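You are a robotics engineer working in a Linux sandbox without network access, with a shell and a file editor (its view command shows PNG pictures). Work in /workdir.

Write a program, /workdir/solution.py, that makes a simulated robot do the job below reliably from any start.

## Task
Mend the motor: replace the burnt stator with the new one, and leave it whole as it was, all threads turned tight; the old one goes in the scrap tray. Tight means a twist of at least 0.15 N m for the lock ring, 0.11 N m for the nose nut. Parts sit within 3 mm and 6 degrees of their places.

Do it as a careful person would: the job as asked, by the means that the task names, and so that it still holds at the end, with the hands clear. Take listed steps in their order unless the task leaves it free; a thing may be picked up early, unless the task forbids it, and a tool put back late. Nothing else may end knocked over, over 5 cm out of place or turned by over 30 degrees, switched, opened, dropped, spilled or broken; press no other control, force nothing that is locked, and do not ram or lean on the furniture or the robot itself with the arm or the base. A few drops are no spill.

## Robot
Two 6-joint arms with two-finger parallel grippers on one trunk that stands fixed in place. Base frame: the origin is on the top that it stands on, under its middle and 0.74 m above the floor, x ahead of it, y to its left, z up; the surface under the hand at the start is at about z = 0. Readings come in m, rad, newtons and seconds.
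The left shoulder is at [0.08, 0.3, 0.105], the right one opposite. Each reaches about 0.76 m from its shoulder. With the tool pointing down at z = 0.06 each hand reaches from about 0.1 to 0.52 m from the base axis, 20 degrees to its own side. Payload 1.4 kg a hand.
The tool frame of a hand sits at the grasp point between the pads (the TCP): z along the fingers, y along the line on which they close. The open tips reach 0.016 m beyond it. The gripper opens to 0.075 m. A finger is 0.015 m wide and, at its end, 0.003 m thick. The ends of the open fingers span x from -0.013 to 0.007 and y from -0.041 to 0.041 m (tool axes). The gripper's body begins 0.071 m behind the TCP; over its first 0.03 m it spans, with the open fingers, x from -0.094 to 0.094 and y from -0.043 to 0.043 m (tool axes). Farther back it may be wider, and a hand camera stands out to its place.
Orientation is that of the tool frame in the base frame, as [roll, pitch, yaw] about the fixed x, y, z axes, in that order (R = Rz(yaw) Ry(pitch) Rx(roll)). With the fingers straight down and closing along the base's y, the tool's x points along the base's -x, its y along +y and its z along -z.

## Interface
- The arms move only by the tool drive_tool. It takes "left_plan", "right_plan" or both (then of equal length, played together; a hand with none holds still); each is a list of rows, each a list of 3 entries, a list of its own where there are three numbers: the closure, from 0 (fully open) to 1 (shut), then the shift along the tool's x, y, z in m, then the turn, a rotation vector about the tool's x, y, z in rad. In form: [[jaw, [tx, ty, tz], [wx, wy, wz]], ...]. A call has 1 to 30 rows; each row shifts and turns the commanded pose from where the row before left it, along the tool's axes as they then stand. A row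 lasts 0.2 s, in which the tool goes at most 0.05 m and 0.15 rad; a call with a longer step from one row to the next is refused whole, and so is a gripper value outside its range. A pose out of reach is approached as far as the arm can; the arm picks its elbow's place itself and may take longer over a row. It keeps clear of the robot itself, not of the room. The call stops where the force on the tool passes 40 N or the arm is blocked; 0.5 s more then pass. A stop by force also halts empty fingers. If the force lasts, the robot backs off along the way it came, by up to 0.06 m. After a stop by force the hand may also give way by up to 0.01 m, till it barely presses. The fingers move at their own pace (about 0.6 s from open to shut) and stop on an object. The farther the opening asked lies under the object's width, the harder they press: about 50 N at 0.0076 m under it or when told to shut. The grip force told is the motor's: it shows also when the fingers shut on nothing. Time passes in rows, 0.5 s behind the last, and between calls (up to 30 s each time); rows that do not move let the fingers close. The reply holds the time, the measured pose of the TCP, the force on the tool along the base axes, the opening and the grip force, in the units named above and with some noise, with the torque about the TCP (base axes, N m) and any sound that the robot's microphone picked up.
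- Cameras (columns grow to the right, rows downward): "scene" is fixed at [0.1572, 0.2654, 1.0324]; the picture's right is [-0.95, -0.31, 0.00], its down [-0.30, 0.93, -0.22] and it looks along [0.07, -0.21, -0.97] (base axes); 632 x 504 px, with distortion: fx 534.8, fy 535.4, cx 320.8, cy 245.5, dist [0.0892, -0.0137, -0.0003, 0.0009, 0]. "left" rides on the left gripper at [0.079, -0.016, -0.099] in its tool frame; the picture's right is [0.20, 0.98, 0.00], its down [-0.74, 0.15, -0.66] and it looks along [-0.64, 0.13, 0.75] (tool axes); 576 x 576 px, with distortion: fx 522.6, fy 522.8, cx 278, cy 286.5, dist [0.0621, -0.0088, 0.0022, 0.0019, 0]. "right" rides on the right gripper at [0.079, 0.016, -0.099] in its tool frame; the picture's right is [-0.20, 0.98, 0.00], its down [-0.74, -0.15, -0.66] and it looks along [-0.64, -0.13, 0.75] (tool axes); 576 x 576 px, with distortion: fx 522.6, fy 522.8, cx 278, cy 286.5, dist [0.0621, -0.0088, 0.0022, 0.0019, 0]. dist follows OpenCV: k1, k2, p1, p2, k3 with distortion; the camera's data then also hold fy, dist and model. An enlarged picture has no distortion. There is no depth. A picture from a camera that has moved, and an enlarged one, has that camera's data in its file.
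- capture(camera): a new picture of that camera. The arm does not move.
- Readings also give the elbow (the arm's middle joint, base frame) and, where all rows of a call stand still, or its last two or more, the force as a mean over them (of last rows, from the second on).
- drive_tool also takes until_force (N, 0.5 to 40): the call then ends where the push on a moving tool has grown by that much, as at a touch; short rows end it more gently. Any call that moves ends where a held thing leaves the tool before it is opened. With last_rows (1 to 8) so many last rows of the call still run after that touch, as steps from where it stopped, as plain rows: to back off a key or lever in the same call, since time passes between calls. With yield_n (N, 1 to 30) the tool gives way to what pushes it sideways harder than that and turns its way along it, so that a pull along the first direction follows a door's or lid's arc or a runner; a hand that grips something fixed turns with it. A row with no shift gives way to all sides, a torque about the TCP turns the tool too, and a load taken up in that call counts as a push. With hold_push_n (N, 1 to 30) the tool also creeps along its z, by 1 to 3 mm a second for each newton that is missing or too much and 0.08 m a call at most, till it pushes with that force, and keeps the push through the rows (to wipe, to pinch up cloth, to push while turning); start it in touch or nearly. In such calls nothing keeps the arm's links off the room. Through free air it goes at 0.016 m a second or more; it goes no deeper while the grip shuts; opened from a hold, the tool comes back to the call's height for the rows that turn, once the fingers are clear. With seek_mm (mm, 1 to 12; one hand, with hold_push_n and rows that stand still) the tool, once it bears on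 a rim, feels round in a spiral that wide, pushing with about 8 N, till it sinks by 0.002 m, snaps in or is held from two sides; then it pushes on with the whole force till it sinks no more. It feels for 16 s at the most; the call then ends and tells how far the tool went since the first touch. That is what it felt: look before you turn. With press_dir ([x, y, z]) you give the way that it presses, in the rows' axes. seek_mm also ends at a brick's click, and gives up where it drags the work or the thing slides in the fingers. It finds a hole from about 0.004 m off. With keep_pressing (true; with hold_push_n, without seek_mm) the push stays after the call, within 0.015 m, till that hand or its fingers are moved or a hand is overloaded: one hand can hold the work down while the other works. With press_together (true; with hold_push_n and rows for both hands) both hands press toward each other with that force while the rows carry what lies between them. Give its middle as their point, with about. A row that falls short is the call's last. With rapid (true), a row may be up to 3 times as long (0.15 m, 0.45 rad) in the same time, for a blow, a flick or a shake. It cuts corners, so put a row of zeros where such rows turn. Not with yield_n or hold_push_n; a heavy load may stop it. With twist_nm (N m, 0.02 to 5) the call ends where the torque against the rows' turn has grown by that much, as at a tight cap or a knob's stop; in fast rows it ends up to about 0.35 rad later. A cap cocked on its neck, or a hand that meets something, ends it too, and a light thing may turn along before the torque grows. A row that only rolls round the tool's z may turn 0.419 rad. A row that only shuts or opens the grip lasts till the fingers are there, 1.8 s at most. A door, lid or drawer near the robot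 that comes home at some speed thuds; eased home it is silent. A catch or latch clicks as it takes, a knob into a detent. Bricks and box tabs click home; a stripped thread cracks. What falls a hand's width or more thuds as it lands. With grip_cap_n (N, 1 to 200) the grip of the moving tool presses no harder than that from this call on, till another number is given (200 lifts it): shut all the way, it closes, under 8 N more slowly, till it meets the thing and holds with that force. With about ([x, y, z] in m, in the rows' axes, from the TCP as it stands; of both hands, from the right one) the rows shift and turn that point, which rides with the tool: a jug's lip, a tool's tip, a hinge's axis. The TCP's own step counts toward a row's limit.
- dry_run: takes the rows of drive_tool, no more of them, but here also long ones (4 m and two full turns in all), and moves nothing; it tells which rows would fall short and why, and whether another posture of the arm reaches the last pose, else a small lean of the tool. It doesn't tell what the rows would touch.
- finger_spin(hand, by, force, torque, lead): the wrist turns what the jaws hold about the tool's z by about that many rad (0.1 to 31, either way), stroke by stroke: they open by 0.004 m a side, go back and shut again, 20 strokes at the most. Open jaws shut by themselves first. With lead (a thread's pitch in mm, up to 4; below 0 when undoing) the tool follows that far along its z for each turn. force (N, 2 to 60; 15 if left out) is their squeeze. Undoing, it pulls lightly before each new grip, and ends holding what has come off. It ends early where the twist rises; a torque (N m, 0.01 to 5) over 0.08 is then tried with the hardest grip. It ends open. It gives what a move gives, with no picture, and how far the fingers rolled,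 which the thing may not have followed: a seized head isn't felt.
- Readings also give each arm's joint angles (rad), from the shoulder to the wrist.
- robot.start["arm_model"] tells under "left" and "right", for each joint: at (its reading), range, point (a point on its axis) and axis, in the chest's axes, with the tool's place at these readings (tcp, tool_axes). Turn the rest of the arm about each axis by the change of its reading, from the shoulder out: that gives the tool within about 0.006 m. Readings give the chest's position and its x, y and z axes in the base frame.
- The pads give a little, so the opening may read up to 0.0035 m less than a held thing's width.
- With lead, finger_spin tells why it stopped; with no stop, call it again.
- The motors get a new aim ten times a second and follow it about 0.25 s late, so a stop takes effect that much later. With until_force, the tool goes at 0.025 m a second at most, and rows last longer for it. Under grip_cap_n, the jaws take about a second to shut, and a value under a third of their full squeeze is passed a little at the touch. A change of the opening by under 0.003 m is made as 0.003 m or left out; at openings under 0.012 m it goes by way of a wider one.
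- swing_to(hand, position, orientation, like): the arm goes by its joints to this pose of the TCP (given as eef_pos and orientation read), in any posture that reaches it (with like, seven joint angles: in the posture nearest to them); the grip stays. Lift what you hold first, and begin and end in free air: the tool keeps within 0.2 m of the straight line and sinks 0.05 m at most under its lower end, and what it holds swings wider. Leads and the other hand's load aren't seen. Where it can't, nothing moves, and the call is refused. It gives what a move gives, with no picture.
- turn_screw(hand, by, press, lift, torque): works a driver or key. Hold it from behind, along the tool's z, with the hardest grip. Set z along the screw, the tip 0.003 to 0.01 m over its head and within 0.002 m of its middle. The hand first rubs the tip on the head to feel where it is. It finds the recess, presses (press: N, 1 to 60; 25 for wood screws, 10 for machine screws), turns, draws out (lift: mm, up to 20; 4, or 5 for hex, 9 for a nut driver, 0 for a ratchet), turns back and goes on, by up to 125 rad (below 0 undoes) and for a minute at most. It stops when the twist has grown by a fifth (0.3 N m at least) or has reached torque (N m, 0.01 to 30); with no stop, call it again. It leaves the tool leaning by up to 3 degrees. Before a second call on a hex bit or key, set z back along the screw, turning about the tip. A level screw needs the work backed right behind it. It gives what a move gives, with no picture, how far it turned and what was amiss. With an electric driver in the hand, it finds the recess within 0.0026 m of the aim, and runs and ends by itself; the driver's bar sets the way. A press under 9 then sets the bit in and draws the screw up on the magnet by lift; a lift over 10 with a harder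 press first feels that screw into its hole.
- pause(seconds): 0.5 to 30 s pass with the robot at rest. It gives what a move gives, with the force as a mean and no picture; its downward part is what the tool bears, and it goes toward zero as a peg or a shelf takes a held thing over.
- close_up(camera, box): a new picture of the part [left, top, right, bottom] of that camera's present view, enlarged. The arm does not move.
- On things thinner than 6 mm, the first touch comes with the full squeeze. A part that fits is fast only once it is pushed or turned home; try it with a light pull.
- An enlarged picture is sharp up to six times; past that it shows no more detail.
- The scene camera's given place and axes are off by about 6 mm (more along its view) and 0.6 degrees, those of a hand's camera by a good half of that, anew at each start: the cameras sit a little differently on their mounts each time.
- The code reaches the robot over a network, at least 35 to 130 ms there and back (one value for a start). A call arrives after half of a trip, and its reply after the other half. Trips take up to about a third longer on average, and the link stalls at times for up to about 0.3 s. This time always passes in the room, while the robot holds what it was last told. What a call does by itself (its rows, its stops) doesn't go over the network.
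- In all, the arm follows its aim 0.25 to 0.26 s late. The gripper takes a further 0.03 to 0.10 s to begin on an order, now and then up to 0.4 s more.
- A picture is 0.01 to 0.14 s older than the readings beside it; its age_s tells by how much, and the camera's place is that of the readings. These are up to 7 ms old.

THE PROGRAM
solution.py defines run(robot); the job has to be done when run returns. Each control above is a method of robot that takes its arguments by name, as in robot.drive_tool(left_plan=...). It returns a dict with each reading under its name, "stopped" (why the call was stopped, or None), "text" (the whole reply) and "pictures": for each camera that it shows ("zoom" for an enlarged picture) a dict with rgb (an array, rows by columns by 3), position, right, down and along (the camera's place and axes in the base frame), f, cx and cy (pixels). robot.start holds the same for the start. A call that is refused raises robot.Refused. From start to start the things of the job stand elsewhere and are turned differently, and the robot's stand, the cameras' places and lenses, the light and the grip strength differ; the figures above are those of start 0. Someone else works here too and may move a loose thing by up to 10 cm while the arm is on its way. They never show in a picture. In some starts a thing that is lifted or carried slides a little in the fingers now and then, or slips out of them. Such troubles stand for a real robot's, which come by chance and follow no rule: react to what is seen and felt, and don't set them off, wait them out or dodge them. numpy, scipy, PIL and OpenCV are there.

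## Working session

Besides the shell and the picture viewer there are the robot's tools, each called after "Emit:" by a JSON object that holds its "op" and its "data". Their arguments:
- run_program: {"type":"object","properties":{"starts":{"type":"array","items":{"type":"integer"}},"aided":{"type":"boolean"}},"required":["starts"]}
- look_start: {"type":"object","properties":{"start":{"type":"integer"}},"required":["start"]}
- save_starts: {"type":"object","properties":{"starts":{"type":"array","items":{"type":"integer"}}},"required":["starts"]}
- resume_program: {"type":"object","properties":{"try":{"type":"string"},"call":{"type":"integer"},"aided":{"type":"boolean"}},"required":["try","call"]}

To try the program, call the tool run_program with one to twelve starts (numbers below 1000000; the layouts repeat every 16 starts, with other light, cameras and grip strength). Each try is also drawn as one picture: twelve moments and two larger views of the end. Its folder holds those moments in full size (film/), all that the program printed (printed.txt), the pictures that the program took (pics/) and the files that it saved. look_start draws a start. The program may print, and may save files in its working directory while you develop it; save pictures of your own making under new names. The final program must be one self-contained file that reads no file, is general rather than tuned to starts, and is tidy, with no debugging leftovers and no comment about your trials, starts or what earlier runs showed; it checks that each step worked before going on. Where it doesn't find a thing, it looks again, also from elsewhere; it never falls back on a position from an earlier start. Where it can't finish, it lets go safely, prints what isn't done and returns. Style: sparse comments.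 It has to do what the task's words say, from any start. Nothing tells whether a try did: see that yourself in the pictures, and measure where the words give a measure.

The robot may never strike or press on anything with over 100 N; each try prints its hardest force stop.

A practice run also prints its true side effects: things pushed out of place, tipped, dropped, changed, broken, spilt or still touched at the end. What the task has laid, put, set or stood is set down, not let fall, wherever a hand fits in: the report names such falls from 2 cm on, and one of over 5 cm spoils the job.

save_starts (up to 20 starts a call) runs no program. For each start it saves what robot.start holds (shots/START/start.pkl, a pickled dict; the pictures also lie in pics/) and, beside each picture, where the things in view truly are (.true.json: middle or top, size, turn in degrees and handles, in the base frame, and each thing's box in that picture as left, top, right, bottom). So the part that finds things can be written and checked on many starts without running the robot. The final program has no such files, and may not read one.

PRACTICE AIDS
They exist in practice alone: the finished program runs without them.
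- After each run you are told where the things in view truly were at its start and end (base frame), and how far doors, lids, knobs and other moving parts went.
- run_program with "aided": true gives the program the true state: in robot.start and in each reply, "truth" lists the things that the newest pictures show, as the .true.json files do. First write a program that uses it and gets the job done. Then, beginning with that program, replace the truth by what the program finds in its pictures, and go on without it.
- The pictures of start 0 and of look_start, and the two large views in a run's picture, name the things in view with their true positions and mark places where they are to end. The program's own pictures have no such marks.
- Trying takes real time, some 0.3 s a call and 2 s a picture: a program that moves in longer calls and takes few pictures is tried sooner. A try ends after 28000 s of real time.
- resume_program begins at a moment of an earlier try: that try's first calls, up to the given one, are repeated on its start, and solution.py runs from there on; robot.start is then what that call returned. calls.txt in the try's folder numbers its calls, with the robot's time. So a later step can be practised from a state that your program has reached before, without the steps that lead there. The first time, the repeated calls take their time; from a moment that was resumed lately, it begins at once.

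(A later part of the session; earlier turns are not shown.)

```bash
cd /workdir && sed -n 1290,1976p solution.py
```

```text
        least, fill = (0.25, 0.15) if kind.vivid else (0.45, 0.3)
        return pose[2, 3] if match > least and colour_shares(view, kind, pose)[0] > fill else None

    def still_bare(self, view, kind, pose):
        """Whether this view shows only mat where the part is to stand; if not, the map is put right."""
        mat, seen = laid_flat([self.without_known(view, kind)], is_mat, self.MAP)
        near = norm((self.MAP - middle(kind, pose))[..., :2], 2) < kind.radius + 15 * MM
        taken = near & (cv2.blur(seen - mat, (3, 3)) > 0.9)
        self.bare &= ~taken
        return not taken.any()

    def free_spots(self, kind, rolls, now):
        """Places and hand yaws for laying a part on bare mat, those near the motor and the present roll first."""
        room = ndimage.distance_transform_edt(np.pad(self.bare, 1))[1:-1, 1:-1] * CELL
        for spare, radii, bearings in ((30 * MM, (0.2, 0.38), (-0.9, 1.3)), (15 * MM, (0.18, 0.46), (-1.25, 1.8))):
            spots = [(self.hand.chain.base + r * heading(az), az + roll, abs(roll - now))
                     for r in np.arange(*radii, 0.02) for az in np.arange(*bearings, 0.07) for roll in rolls]
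            for xy, yaw, _ in sorted(spots, key=lambda spot: norm(spot[0] - self.axis) + 0.04 * spot[2]):
                points = spine(kind, flat(xy, yaw)) * [1, 1, 0]
                index = np.clip(np.round((points - self.MAP[0, 0])[:, :2] / CELL), 0, len(room) - 1).astype(int)
                need = kind.radius + spare
                if room[tuple(index.T)].min() > need and self.clearance(points, kind) > need + 5 * MM:
                    if not self.under_blades(kind, points[0], 35 * MM):
                        yield xy, yaw


# ---------------------------------------------------------------- the job

NEAR_SWEEP = [(0.19, az, 0.19, 0, 0.2) for az in (0.8, 0.4, 0, -0.4, -0.8, -1.15)]
FAR_SWEEP = [(0.25, az, 0.24, 0, 0.5) for az in (-1.1, -0.7, -0.3, 0.1, 0.5, 0.9)]
INNER_SWEEP = [(0.19, az, 0.15, roll, 0) for az, roll in ((0.4, 1.5), (0.4, -1.5), (-0.4, -1.5), (-1.1, -1.5))]
SEARCHES = [(0.68, (0, 0.8, -0.8, 1.5, -1.5), True), (0.62, (1.5, 0.8, -0.8), False), (0.5, (-1.5, -0.8, 0.8), True)]


class Job:
    def __init__(self, robot):
        self.robot, self.hand = robot, Hand(robot)
        self.bench = Bench(self.hand)
        self.scene_shift = np.zeros(3)
        self.yaws = {}
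        self.misses = 0
        self.unmoved = False
        self.todo = [('take off', kind) for kind in self.bench.stack]
        self.todo += [('lay out', kind) for kind in self.bench.stack if kind is not OLD]
        self.todo += [('put on', kind) for kind in (NEW, RING, SPACER, BELL, PROPELLER, WASHER, NUT)]

    def mend(self, leave=0):
        while len(self.todo) > leave:
            verb, kind = self.todo[0]
            self.persist(self.put_on if verb == 'put on' else self.take_off, kind)
            self.todo.pop(0)

    def make_room(self, kind):
        """Move what keeps the fingers from a part: its neighbours, or the propeller's blades over it."""
        bench, leave = self.bench, len(self.todo)
        hidden = kind not in bench.places or bench.under_blades(kind, middle(kind, bench.places[kind]), 40 * MM)
        above = [part for part in (WASHER, PROPELLER) if hidden and part in bench.stack]
        loose = [part for part in bench.places if part not in (kind, OLD)] + [kind]
        self.todo[:0] = [*(('take off', part) for part in above), *(('lay out', part) for part in loose),
                         *(('put on', part) for part in above[::-1])]
        self.mend(leave)

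    def persist(self, step, kind):
        for attempt in range(12):
            try:
                if self.hand.held and kind not in self.bench.stack:
                    if step == self.put_on and attempt % 2 == 0:
                        self.start_afresh(kind)
                elif attempt:
                    self.recover(kind)
                return step(kind)
            except Mishap as mishap:
                reason = str(mishap)
        raise Trouble(reason)

    def start_afresh(self, kind):
        """Put down a part that will not go on; one with unlike ends may be the wrong way up, so it is judged anew."""
        self.park(kind)
        if not kind.two_way:
            self.search(kind, self.bench.places.pop(kind)[:2, 3])

    def recover(self, kind):
        """Find out where the part is after a mishap."""
        hand, bench = self.hand, self.bench
        here = hand.pose[:2, 3]
        hand.open(opening(kind))
        if kind in bench.stack or norm(here - bench.axis) < 0.05:
            if self.inspect(kind, above=SHAFT_TIP + 10 * MM):
                return
        self.search(kind, bench.places[kind][:2, 3] if kind in bench.places else here)

    def retire(self):
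        """Put down what is held and take the hand clear."""
        hand = self.hand
        kind = hand.held
        try:
            if kind and kind not in self.bench.stack:
                self.park(kind)
        except (Mishap, Trouble):
            pass
        hand.open(OPEN)
        hand.travel(hand_down(hand.chain.base + [0.26, 0], 0.15, 0))

    # -- looking round

    def scene(self):
        view = View(self.robot.capture(camera='scene')['pictures']['scene'])
        view.pose = shifted(view.given, self.scene_shift)
        return view

    def sweep(self, lookouts):
        hand = self.hand
        for r, az, z, roll, lean in lookouts:
            pose = self.choose([hand_down(hand.chain.base + r * heading(az), z, az + roll, lean)], OPEN, rise=0)
            if pose is not None:
                hand.travel(pose)
                yield hand.look()

    def watch(self, xy, rolls):
        """A view from above a place, or None if the arm cannot get there."""
        hand, az = self.hand, self.hand.azimuth(xy)
        poses = (backed(grip_pose(xy - short * heading(az + roll), 0, az + roll, lean), z)
                 for z, short in ((0.124, 0.025), (0.09, 0.01))
                 for roll in rolls for lean in (0, 0.15, 0.3, 0.45, -0.2))
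        pose = self.choose(poses, hand.width, rise=0)
        if pose is None:
            return None
        hand.travel(pose)
        return hand.look()

    def survey(self):
        hand, bench = self.hand, self.bench
        scene, views, seated = self.scene(), [], False
        for lookouts in (NEAR_SWEEP, FAR_SWEEP, INNER_SWEEP):
            views += self.sweep(lookouts)
            seated = seated or hand.learn_seat(views)
            close = seated and (self.find_motor([scene]) or self.find_motor(views))
            if close:
                break
        else:
            raise Trouble('the fingertips or the motor cannot be made out')
        for view in views + close:
            view.pose = hand.camera(view, hand.state)
        yaw = hand.state[hand.MOTOR][2]
        for plate in PLATE_PATCH.find([scene], bench.axis, 0.03, [yaw]):
            self.scene_shift = hand.motor[:3, 3] - plate[:3, 3]
            scene.pose = shifted(scene.given, self.scene_shift)
        views += close + [scene]
        bench.blades = bearing(bench.along_blades(views[:-1], flat(bench.axis, yaw, PROPELLER.seat), 90)[:2, 0])
        plugs = {side: apply(hand.motor, cells(8 * MM) + [side * 60 * MM, 0, 15 * MM]) for side in (-1, 1)}
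        bench.wiring = min(plugs, key=lambda side: laid_flat(views[:-1], is_navy, plugs[side])[0].sum())
        bench.bare = cv2.blur(laid_flat(views, is_mat, bench.MAP)[0], (3, 3)) > 0.25
        bench.leaflet = next(iter(LEAFLET.find(views, (0.48, 0), 0.25, np.arange(-200, -40, 4) * DEG)), None)
        bench.tray = next(iter(TRAY.find(views, (0.25, 0.05), 0.3, HALF_TURN)), None)
        self.search(NEW, next(iter(self.spots(NEW, views)), None))

    def find_motor(self, views):
        """Close views of the motor's plate that agree with each other; none if it is not found."""
        hand = self.hand
        for plate in PLATE_PATCH.find(views, hand.chain.base + 0.33 * heading(-0.4), 0.25, HALF_TURN, count=2):
            before, close = (hand.state.copy(), hand.cov), []
            for roll in (0, -0.9, 0.9, 0):
                view = self.watch(plate[:2, 3], [roll])
                if view and not close:
                    guess = plate_near(view, plate)
                    hand.state[hand.MOTOR] = *guess[:2, 3], bearing(guess[:2, 0])
                if view and hand.learn_plate(view, rough=True):
                    close, plate = close + [view], hand.motor
            if len(close) > 1:
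                return close
            hand.state, hand.cov = before
        return []

    def spots(self, kind, views):
        """Places within the arm's reach where the views show the colour and size of a thing."""
        patch, base = TRAY if kind is TRAY else kind.patch, self.hand.chain.base
        yaws = HALF_TURN[::3] if kind in (TRAY, PROPELLER) else (0.0,)
        found = (pose[:3, 3] for pose in patch.find(views, base + [0.15, -0.1], 0.45, yaws, count=6))
        # The robot's mast stands at the origin and leans back; the arm stays this side of it.
        near = (at for at in found if 0.09 < norm(at[:2] - base) < 0.55 and (at[0] > 0.04 or at[1] > 0.33))
        return [at[:2] for at in near if self.bench.off_leaflet(at) > 0][:3]

    def guesses(self, kind, near, mask):
        if near is not None:
            yield near
        for view in itertools.chain([None], self.sweep(NEAR_SWEEP + FAR_SWEEP + INNER_SWEEP), [None]):
            view = view or self.scene()
            view = self.bench.without_known(view, kind) if mask else masked(view, self.bench.fixtures())
            yield from self.spots(kind, [view])

    def search(self, kind, near=None):
        """Look for a loose part or the tray until it is seen from above. One that the blades may hide has to wait."""
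        bench = self.bench
        may_hide = kind in (WASHER, NUT) and PROPELLER in bench.stack
        for least, rolls, mask in SEARCHES[:1 if may_hide else None]:
            tried = []
            for guess in self.guesses(kind, near, mask):
                if all(norm(guess - xy) > 15 * MM for xy in tried):
                    tried.append(guess)
                    if self.look_for(kind, guess, rolls, least):
                        return
        bench.places.pop(kind, None)
        if not may_hide:
            raise Trouble('the %s cannot be found' % ('scrap tray' if kind is TRAY else kind.name))

    def look_for(self, kind, guess, rolls, least):
        bench = self.bench
        view = self.watch(guess, rolls)
        pose = view and bench.sight(kind, view, guess, 0.12)
        if pose is None:
            return False
        if kind is TRAY:
            bench.tray = pose
            return True
        self.yaws[kind] = hand_yaw(self.hand.pose)
        match, sharp = self.closely(kind, view, pose) if is_upright(pose) else (0, pose)
        if match + kind.ragged < 0.62:
            merits, sharp = self.study(kind, view, pose)
            if merits[0] < least or merits[:2][-1] < least - 0.2:
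                return False
        pose = sharp
        if bench.inside_another(kind, pose):
            return False
        self.unmoved = kind in bench.places and norm(middle(kind, pose) - middle(kind, bench.places[kind])) < 8 * MM
        bench.note(kind, pose)
        return True

    def study(self, kind, view, pose):
        """The merits and the pose of a part that may have tumbled, from views on several sides."""
        bench, centre = self.bench, middle(kind, pose)
        others = [self.watch(centre[:2], rolls) for rolls in ((-1.5, -0.8), (0, 0.4, -0.4), (1.5, 0.8))]
        views = [view] + [other for other in others if other]
        clean = [bench.without_known(seen, kind) for seen in views]
        on_another = np.mean([seen.sample(seen.project(centre[None]), seen.hidden) != 0 for seen in clean]) > 0.6
        edges = [Edges(seen) for seen in (views if on_another else clean)]
        steps = list(range(4 if kind is PROPELLER else 9)) + ([] if kind.two_way else [9, 10, 14, 15, 16])
        spot, floors = flat(centre, bearing(pose[:2, 0]), centre[2]), bench.floors(kind, centre, view.pose[:3, 3])
        merits, pose = tumbled(edges, kind, spot, floors, np.array(steps) * np.pi / 16, 0.16, 5 * MM)
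        return merits, bench.along_blades(views, pose) if kind is PROPELLER else pose

    def closely(self, kind, view, pose):
        """The match and the pose of a loose part in an enlarged picture."""
        return Edges(self.hand.zoom(view, kind, pose)).sharpen(kind, pose, spread(2 * MM, wobble(pose)))

    def choose(self, poses, width, but=None, floor=-1.0, rise=APPROACH, least=2 * MM):
        """The first of the tool poses that is clear of everything and within reach; tight fits come last."""
        hand, points, tight = self.hand, hand_points(width), []

        def reachable(pose):
            return hand.margin(pose) > (0.1 if rise else 0.02) and hand.can_reach(pose, rise)

        for pose in poses:
            at = apply(pose, points)
            body = at[points[:, 2] < -0.05]
            room = self.bench.clearance(np.vstack([at, body + (backed(pose, rise) - pose)[:3, 3]]), but, floor)
            room = min(room, 2 * body[:, 2].min() - 2 * MM)
            if least < room <= 12 * MM:
                tight.append((-room, pose))
            elif room > 12 * MM and reachable(pose):
                return pose
        return next((pose for _, pose in sorted(tight, key=first) if reachable(pose)), None)

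    # -- on the table

    def fetch(self, kind):
        """Pick a part up so that it can go on the shaft; one that lies badly is first stood on a better spot."""
        leans = {lean: cost for cost, _, lean in reversed(self.shaft_grips(kind))}
        for _ in range(5):
            pose = self.bench.places.get(kind)
            if pose is not None and is_upright(pose) and self.pick(kind, leans):
                return
            if pose is None or not self.pick(kind, ANY_LEAN):
                self.make_room(kind)
                raise Mishap('the %s lies out of reach' % kind.name)
            self.park(kind)
        raise Mishap('the %s cannot be stood upright' % kind.name)

    def table_grips(self, kind, pose, leans):
        """Cost, tool pose, yaw, lean and shallowness of the grips that would hold a loose part."""
        az, upright = self.hand.azimuth(pose[:2, 3]), is_upright(pose)
        for yaw, lean, shallow in itertools.product(az + ROLLS, leans, (False, True) if upright else (True,)):
            tool = pick_pose(kind, pose, yaw, lean, shallow)
            _, askew, upward = (inverse(tool) @ self.bench.as_gripped(kind, pose, tool))[:3, 2]
            cost = leans[lean] + 0.1 * abs(wrap(hand_yaw(tool) - self.yaws.get(kind, az))) + 2 * shallow
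            if abs(askew) > 0.98:
                # By its ends, a part that has rolled against something can be brought out into the open.
                yield cost + 10, tool, yaw, lean, shallow
            elif abs(askew) < 0.4 and abs(wrap(hand_yaw(tool) - yaw)) < 0.1:
< truncated lines 289-378 >
...      else:
            raise Mishap('the scrap tray is not where it was')
        self.set_down(kind, tool, width)
        hand.dropped = False
        if bench.sight(TRAY, hand.look(), xy, 0.01) is None:
            self.search(TRAY, xy)
            self.search(kind, xy)
        if not self.lies_well(kind):
            raise Mishap('the %s is not in the tray' % kind.name)

    def set_down(self, kind, tool, width):
        """Lower the held part until it bears, let go and see that it stands there."""
        hand, bench = self.hand, self.bench
        hand.move(shifted(tool, UP * 12 * MM))
        for step in np.array([14, 4, 4, 4]) * MM:
            if hand.shift(UP * -step, step=0.005) > 2 * MM - step:
                break
        pose = hand.pose @ hand.hold
        if hand.pose[2, 3] - tool[2, 3] > 10 * MM:
            bench.bare[norm(bench.MAP - pose[:3, 3], 2) < 0.05] = False
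            raise Mishap('something lies in the way')
        hand.drive([hand.read])
        hand.open(width)
        bench.places[kind], self.yaws[kind] = pose, hand_yaw(tool)
        hand.move(backed(hand.pose, kind.height + 0.02))
        seen = bench.sight(kind, hand.look(), middle(kind, pose)[:2], 0.02)
        if seen is None:
            raise Mishap('the %s did not stay where it was put' % kind.name)
        bench.note(kind, seen)

    # -- on the shaft

    def within_reach(self, kind, z, rolls, lean):
        hand, axis = self.hand, self.bench.axis
        return all(hand.margin(grip_pose(axis, z + kind.tips, hand.azimuth(axis) + a, lean)) > 0.06 for a in rolls)

    def present_lean(self):
        return LEANS[abs(LEANS + self.hand.stance(self.hand.pose)[5]).argmin()]

    def stroke(self, kind, lean):
        """How far the hand can turn a threaded part to either side."""
        z, shares = kind.seat + kind.turns * PITCH + 5 * MM, np.array([1, -1, 0, 0.5])
        return next((a for a in np.arange(1.95, 0.5, -0.15) if self.within_reach(kind, z, shares * a, lean)), 0)

    def shaft_grips(self, kind, leans=LEANS):
        """Cost, roll and lean of the grips with which a part can go up and down the shaft, the cheapest first."""
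        blades = wrap(self.bench.blades - self.hand.azimuth(self.bench.axis), np.pi)
        rolls = (blades, blades - np.sign(blades) * np.pi) if kind is PROPELLER else (0, 1.5, -1.5)
        grips = []
        for lean in leans:
            roll = next((roll for roll in rolls if self.within_reach(kind, SHAFT_TIP + 12 * MM, [roll], lean)), None)
            half = self.stroke(kind, lean) if kind.turns and roll is not None else 2
            if roll is not None and half:
                grips.append((abs(lean) + 0.05 * abs(roll) + 2 - half, roll, lean))
        return sorted(grips)

    def inspect(self, kind, grip=None, above=0.0):
        """Look at the part on the shaft from just above, with open fingers. False if it is not there."""
        hand, bench = self.hand, self.bench
        if grip is None:
            grips = self.shaft_grips(kind)
            if not grips:
                raise Trouble('the motor is out of reach')
            grip = grips[0][1:]
        if abs(hand.width - opening(kind)) > 3 * MM:
            hand.open(opening(kind))
        for rise in (8 * MM, 20 * MM):
            z = max(kind.seat + kind.height, above) + rise
            hand.travel(grip_pose(bench.axis, z, hand.azimuth(bench.axis) + grip[0], grip[1]))
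            view = hand.look()
            hand.learn_plate(view)
            level = bench.level_on_shaft(kind, view)
            if level is not None:
                bench.places.pop(kind, None)
                bench.stack[kind] = kind.seat if level < kind.seat + 2 * MM else level
                return True
        bench.stack.pop(kind, None)
        return False

    def grasp(self, kind, force, roll=None):
        """Close on a part on the shaft, from just above it or after a stroke."""
        hand, bench = self.hand, self.bench
        az, z = hand.azimuth(bench.axis), bench.stack[kind]
        now, lean = wrap(hand_yaw(hand.pose) - az), self.present_lean()
        if roll is None:
            roll = now
        else:
            rolls = np.linspace(now, roll, int(abs(roll - now) / 0.27) + 2)
            poses = (grip_pose(bench.axis, z + kind.tips + 4 * MM, az + a, lean) for a in rolls)
            hand.move(*poses, swing=0.3, rest=1, rapid=True)
            hand.learn_plate(hand.look())
        tool = grip_pose(bench.axis, z + kind.tips, az + roll, lean)
        hand.come_down(tool, (6 * MM, 2.5 * MM, 0) if roll == now else (0,))
        for tries_left in (2, 1, 0):
            hand.shut(kind, flat(bench.axis, az + roll, z), force)
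            # Fingers that have settled too low take the part below as well; too high, they barely hold.
            error = (tool - hand.pose)[2, 3]
            if abs(error) < 2 * MM or not tries_left:
                return
            hand.open(opening(kind))
            hand.shift(UP * (error - CREEP))

    def twirl(self, roll, bias, **options):
        """Turn the held part along its thread to this roll, bearing up or down by bias. True if it came tight."""
        hand, axis = self.hand, self.bench.axis
        az, foot = hand.azimuth(axis), hand.foot
        now = wrap(hand_yaw(hand.pose) - az)
        rolls = np.linspace(now, roll, int(abs(roll - now) / 0.14) + 2)[1:]
        poses = (hand.carry_pose(axis, foot + bias + (a - now) / (2 * np.pi) * PITCH, az + a) for a in rolls)
        tight = hand.drive([hand.as_read(pose) for pose in poses], **options)
        kind = hand.held
        level = self.bench.stack[kind] + (wrap(hand_yaw(hand.pose) - az) - now) / (2 * np.pi) * PITCH
        self.bench.stack[kind] = np.clip(level, kind.seat, kind.seat + kind.turns * PITCH)
        return tight

    def comes_away(self, foot):
        """Pull lightly at the held part: whether it rises clear of the height that its thread would keep it at."""
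        hand = self.hand
        hand.shift(UP * (foot + 12 * MM - hand.foot - (hand.aim - hand.read)[2, 3]), step=0.006)
        if hand.foot > foot + 4 * MM:
            return True
        hand.drive([hand.read])
        return False

    def lies_well(self, kind):
        """Whether a part that has come off may stay where it is."""
        bench, pose = self.bench, self.bench.places[kind]
        in_tray = bench.in_tray(middle(kind, pose)) > 15 * MM
        if kind is OLD:
            return in_tray and abs(pose[2, 2]) > 0.8 and not self.hand.dropped
        free = not in_tray and bench.clearance(spine(kind, pose), kind) > kind.radius + 20 * MM
        return free and is_upright(pose) and not bench.under_blades(kind, middle(kind, pose), 30 * MM)

    def take_off(self, kind):
        hand, bench = self.hand, self.bench
        if kind in bench.stack:
            if not self.inspect(kind):
                raise Mishap('the %s is not on the shaft' % kind.name)
            if kind.turns:
                self.unscrew(kind)
            else:
                self.grasp(kind, FIRM)
            del bench.stack[kind]
            yaw, heights = hand_yaw(hand.pose), np.linspace(hand.foot, SHAFT_TIP + 12 * MM, 4)[1:]
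            hand.move(*(hand.carry_pose(bench.axis, z, yaw) for z in heights), step=0.015)
        elif not hand.held:
            if kind not in bench.places and PROPELLER not in bench.stack:
                self.search(kind)
            if kind not in bench.places or self.lies_well(kind):
                return
            self.pick(kind, ANY_LEAN)
        for tries in range(4):
            if hand.held is OLD and (abs(hand.lean) < 0.45 or tries == 3):
                return self.scrap(kind)
            if hand.held:
                self.park(kind)
                if tries < 3 and (kind is OLD or not is_upright(bench.places[kind])):
                    self.pick(kind, ANY_LEAN)
        if kind is OLD and bench.in_tray(middle(kind, bench.places[kind])) < 15 * MM:
            raise Mishap('the %s lies out of reach' % kind.name)

    def unscrew(self, kind):
        hand = self.hand
        half = self.stroke(kind, self.present_lean())
        for _ in range(int(kind.turns * np.pi / half) + 5):
            self.grasp(kind, HARD, -half)
            foot = hand.foot + half / np.pi * PITCH
            self.twirl(half, 2 * MM)
            if self.comes_away(foot):
                return
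            hand.open(opening(kind))
        raise Trouble('the %s does not come off' % kind.name)

    def put_on(self, kind):
        hand, bench = self.hand, self.bench
        start = kind.seat + kind.turns * PITCH
        if kind not in bench.stack:
            if not hand.held:
                self.fetch(kind)
            self.offer(kind)
        elif bench.stack[kind] > start + 2 * MM:
            self.grasp(kind, FIRM)
            self.press(start)
        if kind.turns:
            self.screw_on(kind)
        elif hand.held:
            hand.drive([hand.read])
        grip = wrap(hand_yaw(hand.pose) - hand.azimuth(bench.axis)), self.present_lean()
        hand.open(opening(kind))
        if not self.inspect(kind, grip) or bench.stack[kind] != kind.seat:
            raise Mishap('the %s is not home' % kind.name)

    def measure(self):
        """See where the shaft is and how the part sits in the fingers."""
        hand, kind = self.hand, self.hand.held
        hand.drive([hand.aim])
        view = hand.look()
        hand.learn_plate(view)
        tool, foot = view.pose @ inverse(hand.seat(hand.state)), hand.foot
        pose, axes, edges = tool @ hand.hold, tool[:3, :3], Edges(self.bench.hide_shaft(view, kind, foot))
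        # The fingers mirror in the nut and blur its width, and so its distance: it is taken to slide only along them.
        free = kind is not NUT
        freedom = [2 * MM if free else 0.2 * MM, MM, 2 * MM, 0.01, 0.03, 0.01]
        poses = [nudged(pose, np.r_[axes[:, 1] * y, axes[:, 1] * tilt * free])
                 for y in (0, -MM, MM) for tilt in (0, -0.1, 0.1)]
        shifts = lattice(axes[:, 0] * (1 if free else 0.1), axes[:, 2], 7 * MM, 0.7 * MM)
        pose = edges.fit(kind, poses, shifts, freedom, axes)[1]
        close = hand.zoom(view, kind, pose)
        # The arm may still be settling, but the part goes with the camera.
        close.pose = view.pose
        edges = Edges(self.bench.hide_shaft(close, kind, foot))
        match, pose = edges.sharpen(kind, pose, freedom, axes, 4 * free, np.arange(-3, 4) * 0.025)
        if match > 0.35:
            hand.hold = inverse(tool) @ pose

    def offer(self, kind):
        """Slide the held part down the shaft, to its seat or to the start of its thread."""
        hand, bench = self.hand, self.bench
        grips = self.shaft_grips(kind, [hand.lean]) if abs(hand.lean) < 0.7 else []
        if not grips:
            self.park(kind)
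            raise Mishap('the %s needs another grip' % kind.name)
        roll = grips[0][1]
        if kind.turns:
            rolls = np.arange(self.stroke(kind, hand.lean), 0, -0.15)
            roll = next((a for a in rolls if self.within_reach(kind, SHAFT_TIP + 10 * MM, [a], hand.lean)), roll)
        yaw = hand.azimuth(bench.axis) + roll
        if kind is PROPELLER:
            yaw -= wrap(bearing((hand.pose @ hand.hold)[:2, 0]) - hand_yaw(hand.pose), np.pi)
        lean = hand.lean
        hand.travel(hand.carry_pose(bench.axis, SHAFT_TIP + 10 * MM, yaw))
        self.measure()
        if abs(hand.lean - lean) > 0.1:
            raise Mishap('the %s has turned in the fingers' % kind.name)
        if kind.mouth < SHAFT_TIP:
            hand.come_down(hand.carry_pose(bench.axis, SHAFT_TIP, yaw), [3 * MM])
            hand.move(hand.carry_pose(bench.axis, kind.mouth + 10 * MM, yaw), step=0.012)
            self.measure()
        hand.come_down(hand.carry_pose(bench.axis, kind.mouth, yaw), (6 * MM, 3.5 * MM, 1.5 * MM))
        start = kind.seat + kind.turns * PITCH
        if kind is NUT:
            # Its thread starts too near the tip to tell by height; the first turn shows whether it is on.
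            hand.bear_down(9 * MM)
            hand.feel_round(2.5 * MM, 4.5 * MM)
        else:
            self.press(start)
        bench.stack[kind] = start

    def press(self, z):
        """Ease the held part down the shaft to height z; where it catches, feel round for the way in."""
        hand, radii = self.hand, [2.5 * MM, 4 * MM, 5.5 * MM]
        while hand.foot > z + MM:
            before = hand.foot
            hand.bear_down(np.clip(before - z + 5 * MM, 8 * MM, 11 * MM))
            if hand.foot > max(before - 3 * MM, z + MM):
                if not radii:
                    raise Mishap('the %s does not go down the shaft' % hand.held.name)
                hand.feel_round(radii.pop(0))
                if hand.foot < z + 2.5 * MM:
                    return

    def screw_on(self, kind):
        hand, bench = self.hand, self.bench
        half, fresh = self.stroke(kind, self.present_lean()), hand.held
        if not half:
            raise Mishap('the hand cannot turn here')
        for _ in range(int(kind.turns * np.pi / half) + 5):
            if not hand.held:
                self.grasp(kind, FIRM, half)
            tight = self.twirl(-half, -4 * MM if fresh else -2 * MM, twist_nm=kind.twist + 0.04)
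            if fresh and self.comes_away(hand.foot):
                del bench.stack[kind]
                self.misses += 1
                if kind.two_way and self.misses % 2 == 0:
                    # The ring looks the same from both ends, but its thread takes only one way up.
                    bench.either_way.discard(kind)
                    hand.hold = upside_down(kind, hand.hold)
                raise Mishap('the thread of the %s did not catch' % kind.name)
            fresh = False
            hand.drive([hand.read])
            hand.open(opening(kind))
            if tight and self.tighten(kind):
                return
        raise Trouble('the %s does not come tight' % kind.name)

    def tighten(self, kind):
        """Wind the part up against its seat to about twice the twist asked for. False if it turns freely."""
        hand, axis = self.hand, self.bench.axis
        self.grasp(kind, HARD, 0.4)
        yaw, foot = hand_yaw(hand.pose), hand.foot
        for angle in np.arange(0.025, 0.6, 0.025):
            hand.drive([hand.as_read(hand.carry_pose(axis, foot, yaw - angle))], rest=2)
            if hand.twist > 2 * kind.twist + 0.02:
                return True
        hand.open(opening(kind))
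        return False


def run(robot):
    job = Job(robot)
    try:
        job.survey()
        job.mend()
    except Exception as trouble:
        left = ', '.join('%s the %s' % (verb, kind.name) for verb, kind in job.todo)
        print('Stopped: %s. Not done: %s.' % (trouble, left))
    try:
        job.retire()
    except (Mishap, robot.Refused) as trouble:
        print('The hand is not drawn back: %s.' % trouble)
```

```bash
cd /workdir && cp solution.py tmp/solution_043.py && rm -rf src_v8 && cp -r src src_v8 && md5sum solution.py
```

```text
5a446cd30190e962e874a322933806de  solution.py
```

Emit:
{"op": "run_program", "data": {"starts": [300,301,302,303,304,305,306,307,308,309,310,311], "aided": false}}

```text
start 300: the program ran to its end; ended at 852 s after 639 calls; force stops 0; side effects: none; picture: runs/043_start300/film.png
truly, at the start (base frame, m): new stator middle [0.437, 0.031, 0.007], turned 36.0 degrees; rotor bell middle [0.361, 0.134, 0.041], turned -135.0 degrees; long propeller middle [0.361, 0.134, 0.065], turned -135.0 degrees; propeller washer middle [0.361, 0.134, 0.074], turned -135.0 degrees; nose nut middle [0.361, 0.134, 0.091], turned -135.0 degrees; burnt stator middle [0.361, 0.134, 0.029], turned -135.0 degrees; scrap tray top [0.235, -0.044, 0.004], turned -59.0 degrees; leaflet middle [0.598, -0.192, 0.133], turned -134.0 degrees; scrap tray middle [0.235, -0.044, 0.013], turned -59.0 degrees
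truly, at the end (base frame, m): new stator middle [0.361, 0.134, 0.029], turned 44.0 degrees; rotor bell middle [0.361, 0.134, 0.041], turned -50.0 degrees; long propeller middle [0.361, 0.134, 0.065], turned -135.0 degrees; propeller washer middle [0.361, 0.134, 0.074], turned -139.0 degrees; lock ring middle [0.361, 0.134, 0.04], turned -141.0 degrees; nose nut middle [0.361, 0.134, 0.091], turned -75.0 degrees; burnt stator middle [0.237, -0.042, 0.011], turned 124.0 degrees; scrap tray top [0.235, -0.044, 0.004], turned -59.0 degrees; leaflet middle [0.598, -0.192, 0.133], turned -134.0 degrees; scrap tray middle [0.235, -0.044, 0.013], turned -59.0 degrees

start 301: the program ran to its end; ended at 852 s after 643 calls; force stops 0; side effects: none; picture: runs/043_start301/film.png
truly, at the start (base frame, m): new stator middle [0.182, 0.245, 0.007], turned 115.0 degrees; rotor bell middle [0.29, 0.205, 0.041], turned -135.0 degrees; long propeller middle [0.29, 0.205, 0.065], turned -135.0 degrees; nose nut middle [0.29, 0.205, 0.091], turned -135.0 degrees; burnt stator middle [0.29, 0.205, 0.029], turned -135.0 degrees; scrap tray top [0.184, -0.014, 0.004], turned -135.0 degrees; scrap tray middle [0.184, -0.014, 0.013], turned -135.0 degrees; leaflet middle [0.529, -0.014, 0.133], turned -126.0 degrees
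truly, at the end (base frame, m): new stator middle [0.29, 0.205, 0.029], turned 161.0 degrees; rotor bell middle [0.29, 0.205, 0.041], turned -135.0 degrees; long propeller middle [0.29, 0.205, 0.065], turned -137.0 degrees; propeller washer middle [0.29, 0.206, 0.074], turned -136.0 degrees; lock ring middle [0.29, 0.205, 0.04], turned -149.0 degrees; nose nut middle [0.29, 0.205, 0.091], turned -74.0 degrees; burnt stator middle [0.184, -0.011, 0.011], turned -165.0 degrees; scrap tray top [0.184, -0.014, 0.004], turned -135.0 degrees; scrap tray middle [0.184, -0.014, 0.013], turned -135.0 degrees; leaflet middle [0.529, -0.014, 0.133], turned -126.0 degrees

start 302: the program ran to its end; ended at 921 s after 810 calls; force stops 0; side effects: none; picture: runs/043_start302/film.png
truly, at the start (base frame, m): new stator middle [0.071, 0.055, 0.007], turned 179.0 degrees; rotor bell middle [0.325, 0.17, 0.041], turned -135.0 degrees; long propeller middle [0.325, 0.17, 0.065], turned -135.0 degrees; propeller washer middle [0.325, 0.17, 0.074], turned -135.0 degrees; nose nut middle [0.325, 0.17, 0.091], turned -135.0 degrees; scrap tray top [0.219, -0.049, 0.004], turned -135.0 degrees; scrap tray middle [0.219, -0.049, 0.013], turned -135.0 degrees; leaflet middle [0.603, 0.03, 0.133], turned -148.0 degrees
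truly, at the end (base frame, m): new stator middle [0.325, 0.169, 0.029], turned -136.0 degrees; rotor bell middle [0.325, 0.169, 0.041], turned -136.0 degrees; long propeller middle [0.326, 0.169, 0.065], turned -135.0 degrees; propeller washer middle [0.325, 0.17, 0.074], turned -139.0 degrees; lock ring middle [0.325, 0.17, 0.04], turned -149.0 degrees; nose nut middle [0.325, 0.17, 0.091], turned -63.0 degrees; burnt stator middle [0.218, -0.049, 0.011], turned -162.0 degrees; scrap tray top [0.219, -0.049, 0.004], turned -135.0 degrees; scrap tray middle [0.219, -0.049, 0.013], turned -135.0 degrees; leaflet middle [0.603, 0.03, 0.133], turned -148.0 degrees

start 303: the program ran to its end; ended at 908 s after 668 calls; force stops 0; side effects: none; picture: runs/043_start303/film.png
truly, at the start (base frame, m): new stator middle [0.312, 0.191, 0.007], turned 166.0 degrees; rotor bell middle [0.325, 0.099, 0.041], turned -135.0 degrees; long propeller middle [0.325, 0.099, 0.065], turned -135.0 degrees; propeller washer middle [0.325, 0.099, 0.074], turned -135.0 degrees; nose nut middle [0.325, 0.099, 0.091], turned -135.0 degrees; burnt stator middle [0.325, 0.099, 0.029], turned -135.0 degrees; scrap tray top [0.243, -0.078, 0.004], turned -147.0 degrees; scrap tray middle [0.243, -0.078, 0.013], turned -147.0 degrees; leaflet middle [0.678, -0.096, 0.133], turned -130.0 degrees
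truly, at the end (base frame, m): new stator middle [0.326, 0.099, 0.029], turned 175.0 degrees; rotor bell middle [0.325, 0.099, 0.041], turned -130.0 degrees; long propeller middle [0.325, 0.099, 0.065], turned -135.0 degrees; propeller washer middle [0.326, 0.099, 0.074], turned -136.0 degrees; lock ring middle [0.325, 0.099, 0.04], turned -125.0 degrees; nose nut middle [0.325, 0.099, 0.091], turned -52.0 degrees; burnt stator middle [0.244, -0.075, 0.011], turned -163.0 degrees; scrap tray top [0.243, -0.079, 0.004], turned -147.0 degrees; scrap tray middle [0.243, -0.079, 0.013], turned -147.0 degrees; leaflet middle [0.678, -0.096, 0.133], turned -130.0 degrees

start 304: the program ran to its end; ended at 918 s after 658 calls; force stops 0; side effects: none; picture: runs/043_start304/film.png
truly, at the start (base frame, m): new stator middle [0.19, 0.178, 0.007], turned 155.0 degrees; rotor bell middle [0.325, 0.099, 0.041], turned -135.0 degrees; long propeller middle [0.325, 0.099, 0.065], turned -135.0 degrees; nose nut middle [0.325, 0.099, 0.091], turned -135.0 degrees; burnt stator middle [0.325, 0.099, 0.029], turned -135.0 degrees; scrap tray top [0.168, -0.098, 0.004], turned -47.0 degrees; scrap tray middle [0.168, -0.098, 0.013], turned -47.0 degrees; leaflet middle [0.558, -0.138, 0.133], turned -121.0 degrees
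truly, at the end (base frame, m): new stator middle [0.326, 0.099, 0.029], turned 161.0 degrees; rotor bell middle [0.325, 0.099, 0.041], turned -138.0 degrees; long propeller middle [0.325, 0.099, 0.065], turned -134.0 degrees; propeller washer middle [0.325, 0.099, 0.074], turned -136.0 degrees; lock ring middle [0.325, 0.099, 0.04], turned -125.0 degrees; nose nut middle [0.325, 0.099, 0.091], turned -49.0 degrees; burnt stator middle [0.173, -0.101, 0.011], turned 144.0 degrees; scrap tray top [0.168, -0.098, 0.004], turned -47.0 degrees; scrap tray middle [0.168, -0.098, 0.013], turned -47.0 degrees; leaflet middle [0.558, -0.138, 0.133], turned -121.0 degrees

start 305: the program ran to its end; ended at 854 s after 642 calls; force stops 0; side effects: none; picture: runs/043_start305/film.png
truly, at the start (base frame, m): new stator middle [0.186, 0.123, 0.007], turned 135.0 degrees; rotor bell middle [0.396, 0.17, 0.041], turned -135.0 degrees; long propeller middle [0.396, 0.17, 0.065], turned -135.0 degrees; nose nut middle [0.396, 0.17, 0.091], turned -135.0 degrees; burnt stator middle [0.396, 0.17, 0.029], turned -135.0 degrees; scrap tray top [0.326, -0.001, 0.004], turned -147.0 degrees; scrap tray middle [0.326, -0.001, 0.013], turned -147.0 degrees; leaflet middle [0.638, -0.055, 0.133], turned -121.0 degrees
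truly, at the end (base frame, m): new stator middle [0.396, 0.17, 0.029], turned 157.0 degrees; rotor bell middle [0.396, 0.17, 0.041], turned -50.0 degrees; long propeller middle [0.396, 0.169, 0.065], turned -134.0 degrees; propeller washer middle [0.396, 0.169, 0.074], turned -144.0 degrees; lock ring middle [0.396, 0.17, 0.04], turned -147.0 degrees; nose nut middle [0.396, 0.17, 0.091], turned -73.0 degrees; burnt stator middle [0.328, -0.005, 0.011], turned -162.0 degrees; scrap tray top [0.326, -0.001, 0.004], turned -147.0 degrees; scrap tray middle [0.326, -0.001, 0.013], turned -147.0 degrees; leaflet middle [0.638, -0.055, 0.133], turned -121.0 degrees

start 306: the program ran to its end; ended at 908 s after 641 calls; force stops 0; side effects: none; picture: runs/043_start306/film.png
truly, at the start (base frame, m): new stator middle [0.197, 0.255, 0.007], turned 24.0 degrees; rotor bell middle [0.361, 0.205, 0.041], turned -135.0 degrees; long propeller middle [0.361, 0.205, 0.065], turned -135.0 degrees; propeller washer middle [0.361, 0.205, 0.074], turned -135.0 degrees; lock ring middle [0.361, 0.205, 0.04], turned -135.0 degrees; nose nut middle [0.361, 0.205, 0.091], turned -135.0 degrees; burnt stator middle [0.361, 0.205, 0.029], turned -135.0 degrees; scrap tray top [0.291, 0.025, 0.004], turned 115.0 degrees; scrap tray middle [0.291, 0.025, 0.013], turned 115.0 degrees; leaflet middle [0.608, -0.011, 0.133], turned -128.0 degrees
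truly, at the end (base frame, m): new stator middle [0.361, 0.205, 0.029], turned 18.0 degrees; rotor bell middle [0.361, 0.205, 0.041], turned -134.0 degrees; long propeller middle [0.361, 0.205, 0.065], turned -135.0 degrees; propeller washer middle [0.361, 0.205, 0.074], turned -129.0 degrees; lock ring middle [0.361, 0.205, 0.04], turned -34.0 degrees; nose nut middle [0.361, 0.205, 0.091], turned -69.0 degrees; burnt stator middle [0.285, 0.026, 0.011], turned -90.0 degrees; scrap tray top [0.291, 0.025, 0.004], turned 115.0 degrees; scrap tray middle [0.291, 0.025, 0.013], turned 115.0 degrees; leaflet middle [0.608, -0.011, 0.133], turned -128.0 degrees

start 307: the program ran to its end; ended at 877 s after 655 calls; force stops 0; side effects: none; picture: runs/043_start307/film.png
truly, at the start (base frame, m): new stator middle [0.136, 0.209, 0.007], turned -159.0 degrees; rotor bell middle [0.29, 0.134, 0.041], turned -135.0 degrees; long propeller middle [0.29, 0.134, 0.065], turned -135.0 degrees; propeller washer middle [0.29, 0.134, 0.074], turned -135.0 degrees; nose nut middle [0.29, 0.134, 0.091], turned -135.0 degrees; scrap tray top [0.244, -0.026, 0.004], turned -126.0 degrees; scrap tray middle [0.244, -0.026, 0.013], turned -126.0 degrees; leaflet middle [0.579, -0.016, 0.133], turned -139.0 degrees
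truly, at the end (base frame, m): new stator middle [0.29, 0.135, 0.029], turned -179.0 degrees; rotor bell middle [0.29, 0.134, 0.041], turned -135.0 degrees; long propeller middle [0.29, 0.134, 0.065], turned -136.0 degrees; propeller washer middle [0.29, 0.134, 0.074], turned -140.0 degrees; lock ring middle [0.29, 0.134, 0.04], turned -122.0 degrees; nose nut middle [0.29, 0.134, 0.091], turned -58.0 degrees; burnt stator middle [0.24, -0.027, 0.011], turned -137.0 degrees; scrap tray top [0.244, -0.026, 0.004], turned -126.0 degrees; scrap tray middle [0.244, -0.026, 0.013], turned -126.0 degrees; leaflet middle [0.579, -0.016, 0.133], turned -139.0 degrees

start 308: the program ran to its end; ended at 922 s after 658 calls; force stops 0; side effects: none; picture: runs/043_start308/film.png
truly, at the start (base frame, m): new stator middle [0.454, 0.113, 0.007], turned -35.0 degrees; rotor bell middle [0.325, 0.17, 0.041], turned -135.0 degrees; long propeller middle [0.325, 0.17, 0.065], turned -135.0 degrees; propeller washer middle [0.325, 0.17, 0.074], turned -135.0 degrees; nose nut middle [0.325, 0.17, 0.091], turned -135.0 degrees; burnt stator middle [0.325, 0.17, 0.029], turned -135.0 degrees; scrap tray top [0.226, 0.024, 0.004], turned -69.0 degrees; scrap tray middle [0.226, 0.024, 0.013], turned -69.0 degrees; leaflet middle [0.602, -0.117, 0.133], turned -135.0 degrees
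truly, at the end (base frame, m): new stator middle [0.326, 0.17, 0.029], turned -36.0 degrees; rotor bell middle [0.326, 0.17, 0.041], turned -135.0 degrees; long propeller middle [0.326, 0.17, 0.065], turned -135.0 degrees; propeller washer middle [0.326, 0.17, 0.074], turned -139.0 degrees; lock ring middle [0.325, 0.17, 0.04], turned -133.0 degrees; nose nut middle [0.325, 0.17, 0.091], turned 13.0 degrees; burnt stator middle [0.233, 0.031, 0.011], turned 91.0 degrees; scrap tray top [0.226, 0.024, 0.004], turned -69.0 degrees; scrap tray middle [0.226, 0.024, 0.013], turned -69.0 degrees; leaflet middle [0.602, -0.117, 0.133], turned -135.0 degrees

start 309: the program ran to its end; ended at 928 s after 650 calls; force stops 0; side effects: none; picture: runs/043_start309/film.png
truly, at the start (base frame, m): new stator middle [0.122, 0.021, 0.007], turned 151.0 degrees; rotor bell middle [0.361, 0.205, 0.041], turned -135.0 degrees; long propeller middle [0.361, 0.205, 0.065], turned -135.0 degrees; propeller washer middle [0.361, 0.205, 0.074], turned -135.0 degrees; nose nut middle [0.361, 0.205, 0.091], turned -135.0 degrees; burnt stator middle [0.361, 0.205, 0.029], turned -135.0 degrees; scrap tray top [0.255, -0.014, 0.004], turned -135.0 degrees; leaflet middle [0.611, 0.046, 0.133], turned -148.0 degrees; scrap tray middle [0.255, -0.014, 0.013], turned -135.0 degrees
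truly, at the end (base frame, m): new stator middle [0.361, 0.205, 0.029], turned -150.0 degrees; rotor bell middle [0.361, 0.205, 0.041], turned -135.0 degrees; long propeller middle [0.361, 0.205, 0.065], turned -135.0 degrees; propeller washer middle [0.36, 0.206, 0.074], turned -130.0 degrees; lock ring middle [0.361, 0.205, 0.04], turned -138.0 degrees; nose nut middle [0.361, 0.205, 0.091], turned -32.0 degrees; burnt stator middle [0.263, -0.015, 0.011], turned -173.0 degrees; scrap tray top [0.255, -0.014, 0.004], turned -135.0 degrees; scrap tray middle [0.255, -0.014, 0.013], turned -135.0 degrees; leaflet middle [0.611, 0.046, 0.133], turned -148.0 degrees

start 310: the program ran to its end; ended at 893 s after 662 calls; force stops 0; side effects: none; picture: runs/043_start310/film.png
truly, at the start (base frame, m): new stator middle [0.269, 0.049, 0.007], turned 134.0 degrees; rotor bell middle [0.255, 0.17, 0.041], turned -135.0 degrees; long propeller middle [0.255, 0.17, 0.065], turned -135.0 degrees; propeller washer middle [0.255, 0.17, 0.074], turned -135.0 degrees; nose nut middle [0.255, 0.17, 0.091], turned -135.0 degrees; burnt stator middle [0.255, 0.17, 0.029], turned -135.0 degrees; scrap tray top [0.13, 0.092, 0.004], turned 126.0 degrees; leaflet middle [0.568, 0.04, 0.133], turned -120.0 degrees; scrap tray middle [0.13, 0.092, 0.013], turned 126.0 degrees
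truly, at the end (base frame, m): new stator middle [0.255, 0.169, 0.029], turned 131.0 degrees; rotor bell middle [0.255, 0.17, 0.041], turned -136.0 degrees; long propeller middle [0.254, 0.17, 0.065], turned -134.0 degrees; propeller washer middle [0.254, 0.17, 0.074], turned -136.0 degrees; lock ring middle [0.255, 0.17, 0.04], turned -119.0 degrees; nose nut middle [0.255, 0.17, 0.091], turned -50.0 degrees; burnt stator middle [0.132, 0.093, 0.011], turned 118.0 degrees; scrap tray top [0.13, 0.092, 0.004], turned 126.0 degrees; scrap tray middle [0.13, 0.092, 0.013], turned 126.0 degrees; leaflet middle [0.568, 0.04, 0.133], turned -120.0 degrees

start 311: the program ran to its end; ended at 1027 s after 748 calls; force stops 0; side effects: none; picture: runs/043_start311/film.png
truly, at the start (base frame, m): new stator middle [0.433, -0.046, 0.007], turned 9.0 degrees; rotor bell middle [0.45, 0.09, 0.041], turned 180.0 degrees; long propeller middle [0.45, 0.09, 0.065], turned -180.0 degrees; propeller washer middle [0.45, 0.09, 0.074], turned -180.0 degrees; nose nut middle [0.45, 0.09, 0.091], turned 180.0 degrees; burnt stator middle [0.45, 0.09, 0.029], turned -180.0 degrees; scrap tray top [0.22, 0.01, 0.004], turned -180.0 degrees; leaflet middle [0.557, -0.281, 0.133], turned -175.0 degrees; scrap tray middle [0.22, 0.01, 0.013], turned -180.0 degrees
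truly, at the end (base frame, m): new stator middle [0.45, 0.09, 0.029], turned 23.0 degrees; rotor bell middle [0.45, 0.09, 0.041], turned 180.0 degrees; long propeller middle [0.45, 0.09, 0.065], turned -179.0 degrees; propeller washer middle [0.45, 0.09, 0.074], turned 174.0 degrees; lock ring middle [0.45, 0.09, 0.04], turned 122.0 degrees; nose nut middle [0.45, 0.09, 0.091], turned -42.0 degrees; burnt stator middle [0.226, 0.01, 0.011], turned 111.0 degrees; scrap tray top [0.22, 0.01, 0.004], turned -180.0 degrees; leaflet middle [0.557, -0.281, 0.133], turned -175.0 degrees; scrap tray middle [0.22, 0.01, 0.013], turned -180.0 degrees
```

```bash
cd /workdir && for d in runs/043_*; do echo "$d: $(wc -c < $d/printed.txt) $(head -c 300 $d/printed.txt)"; done; ls runs/043_start300 runs/043_start300/film; ls; ls tmp | head -80
```

```text
runs/043_start300: 0 
runs/043_start301: 0 
runs/043_start302: 0 
runs/043_start303: 0 
runs/043_start304: 0 
runs/043_start305: 0 
runs/043_start306: 0 
runs/043_start307: 0 
runs/043_start308: 0 
runs/043_start309: 0 
runs/043_start310: 0 
runs/043_start311: 0 
runs/043_start300:
calls.txt
film
film.png
pics
printed.txt
solution.py

runs/043_start300/film:
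00_0s.png
01_29s.png
02_61s.png
03_109s.png
04_156s.png
05_198s.png
06_272s.png
07_340s.png
08_472s.png
09_661s.png
10_736s.png
11_852s.png
b1.py
build.sh
c1.py
c2.py
c3.py
c4.py
c5.py
c6.py
c7.py
clean.sh
dl.sh
e1.py
e2.py
e3.py
ed.py
f1.py
f2.py
f3.py
f4.py
geo.py
kin0.py
lg.py
lib.py
ls1.py
ls2.py
m1.py
mk.py
mont.py
n1.py
n2.py
os1.py
os2.py
p1.py
p2.py
p3.py
pics
rp.py
runs
s1.py
s2.py
s3.py
s4.py
s5.py
s6.py
shots
sl.py
solution.py
src
src_v1
src_v2
src_v3
src_v4
src_v5
src_v6
src_v7
src_v8
start0
sy.sh
t1.py
td.py
tmp
ts.py
ts2.py
v1.py
vm.py
vw.py
w1.py
wb.py
wb2.py
z1.py
z2.py
z3.py
z4.py
z5.py
z6.py
z7.py
z8.py
022_start1.txt
022_start13.txt
022_start22.txt
022_start23.txt
allv.pkl
e1.py
e_119.py
e_119b.py
e_119c.py
e_130.py
e_136.py
e_156.py
e_meas.py
f1a.pkl
f1b.pkl
fake.py
m.png
m1.png
osa.pkl
osb.pkl
poses.pkl
q1.py
q10.py
q11.py
q12.py
q13.py
q14.py
q2.py
q3.py
q4.py
q5.py
q6.py
q7.py
q7b.py
q8.py
q9.py
s.png
solution_037.py
solution_043.py
statP.pkl
tm.py
tsa.pkl
tsb.pkl
```

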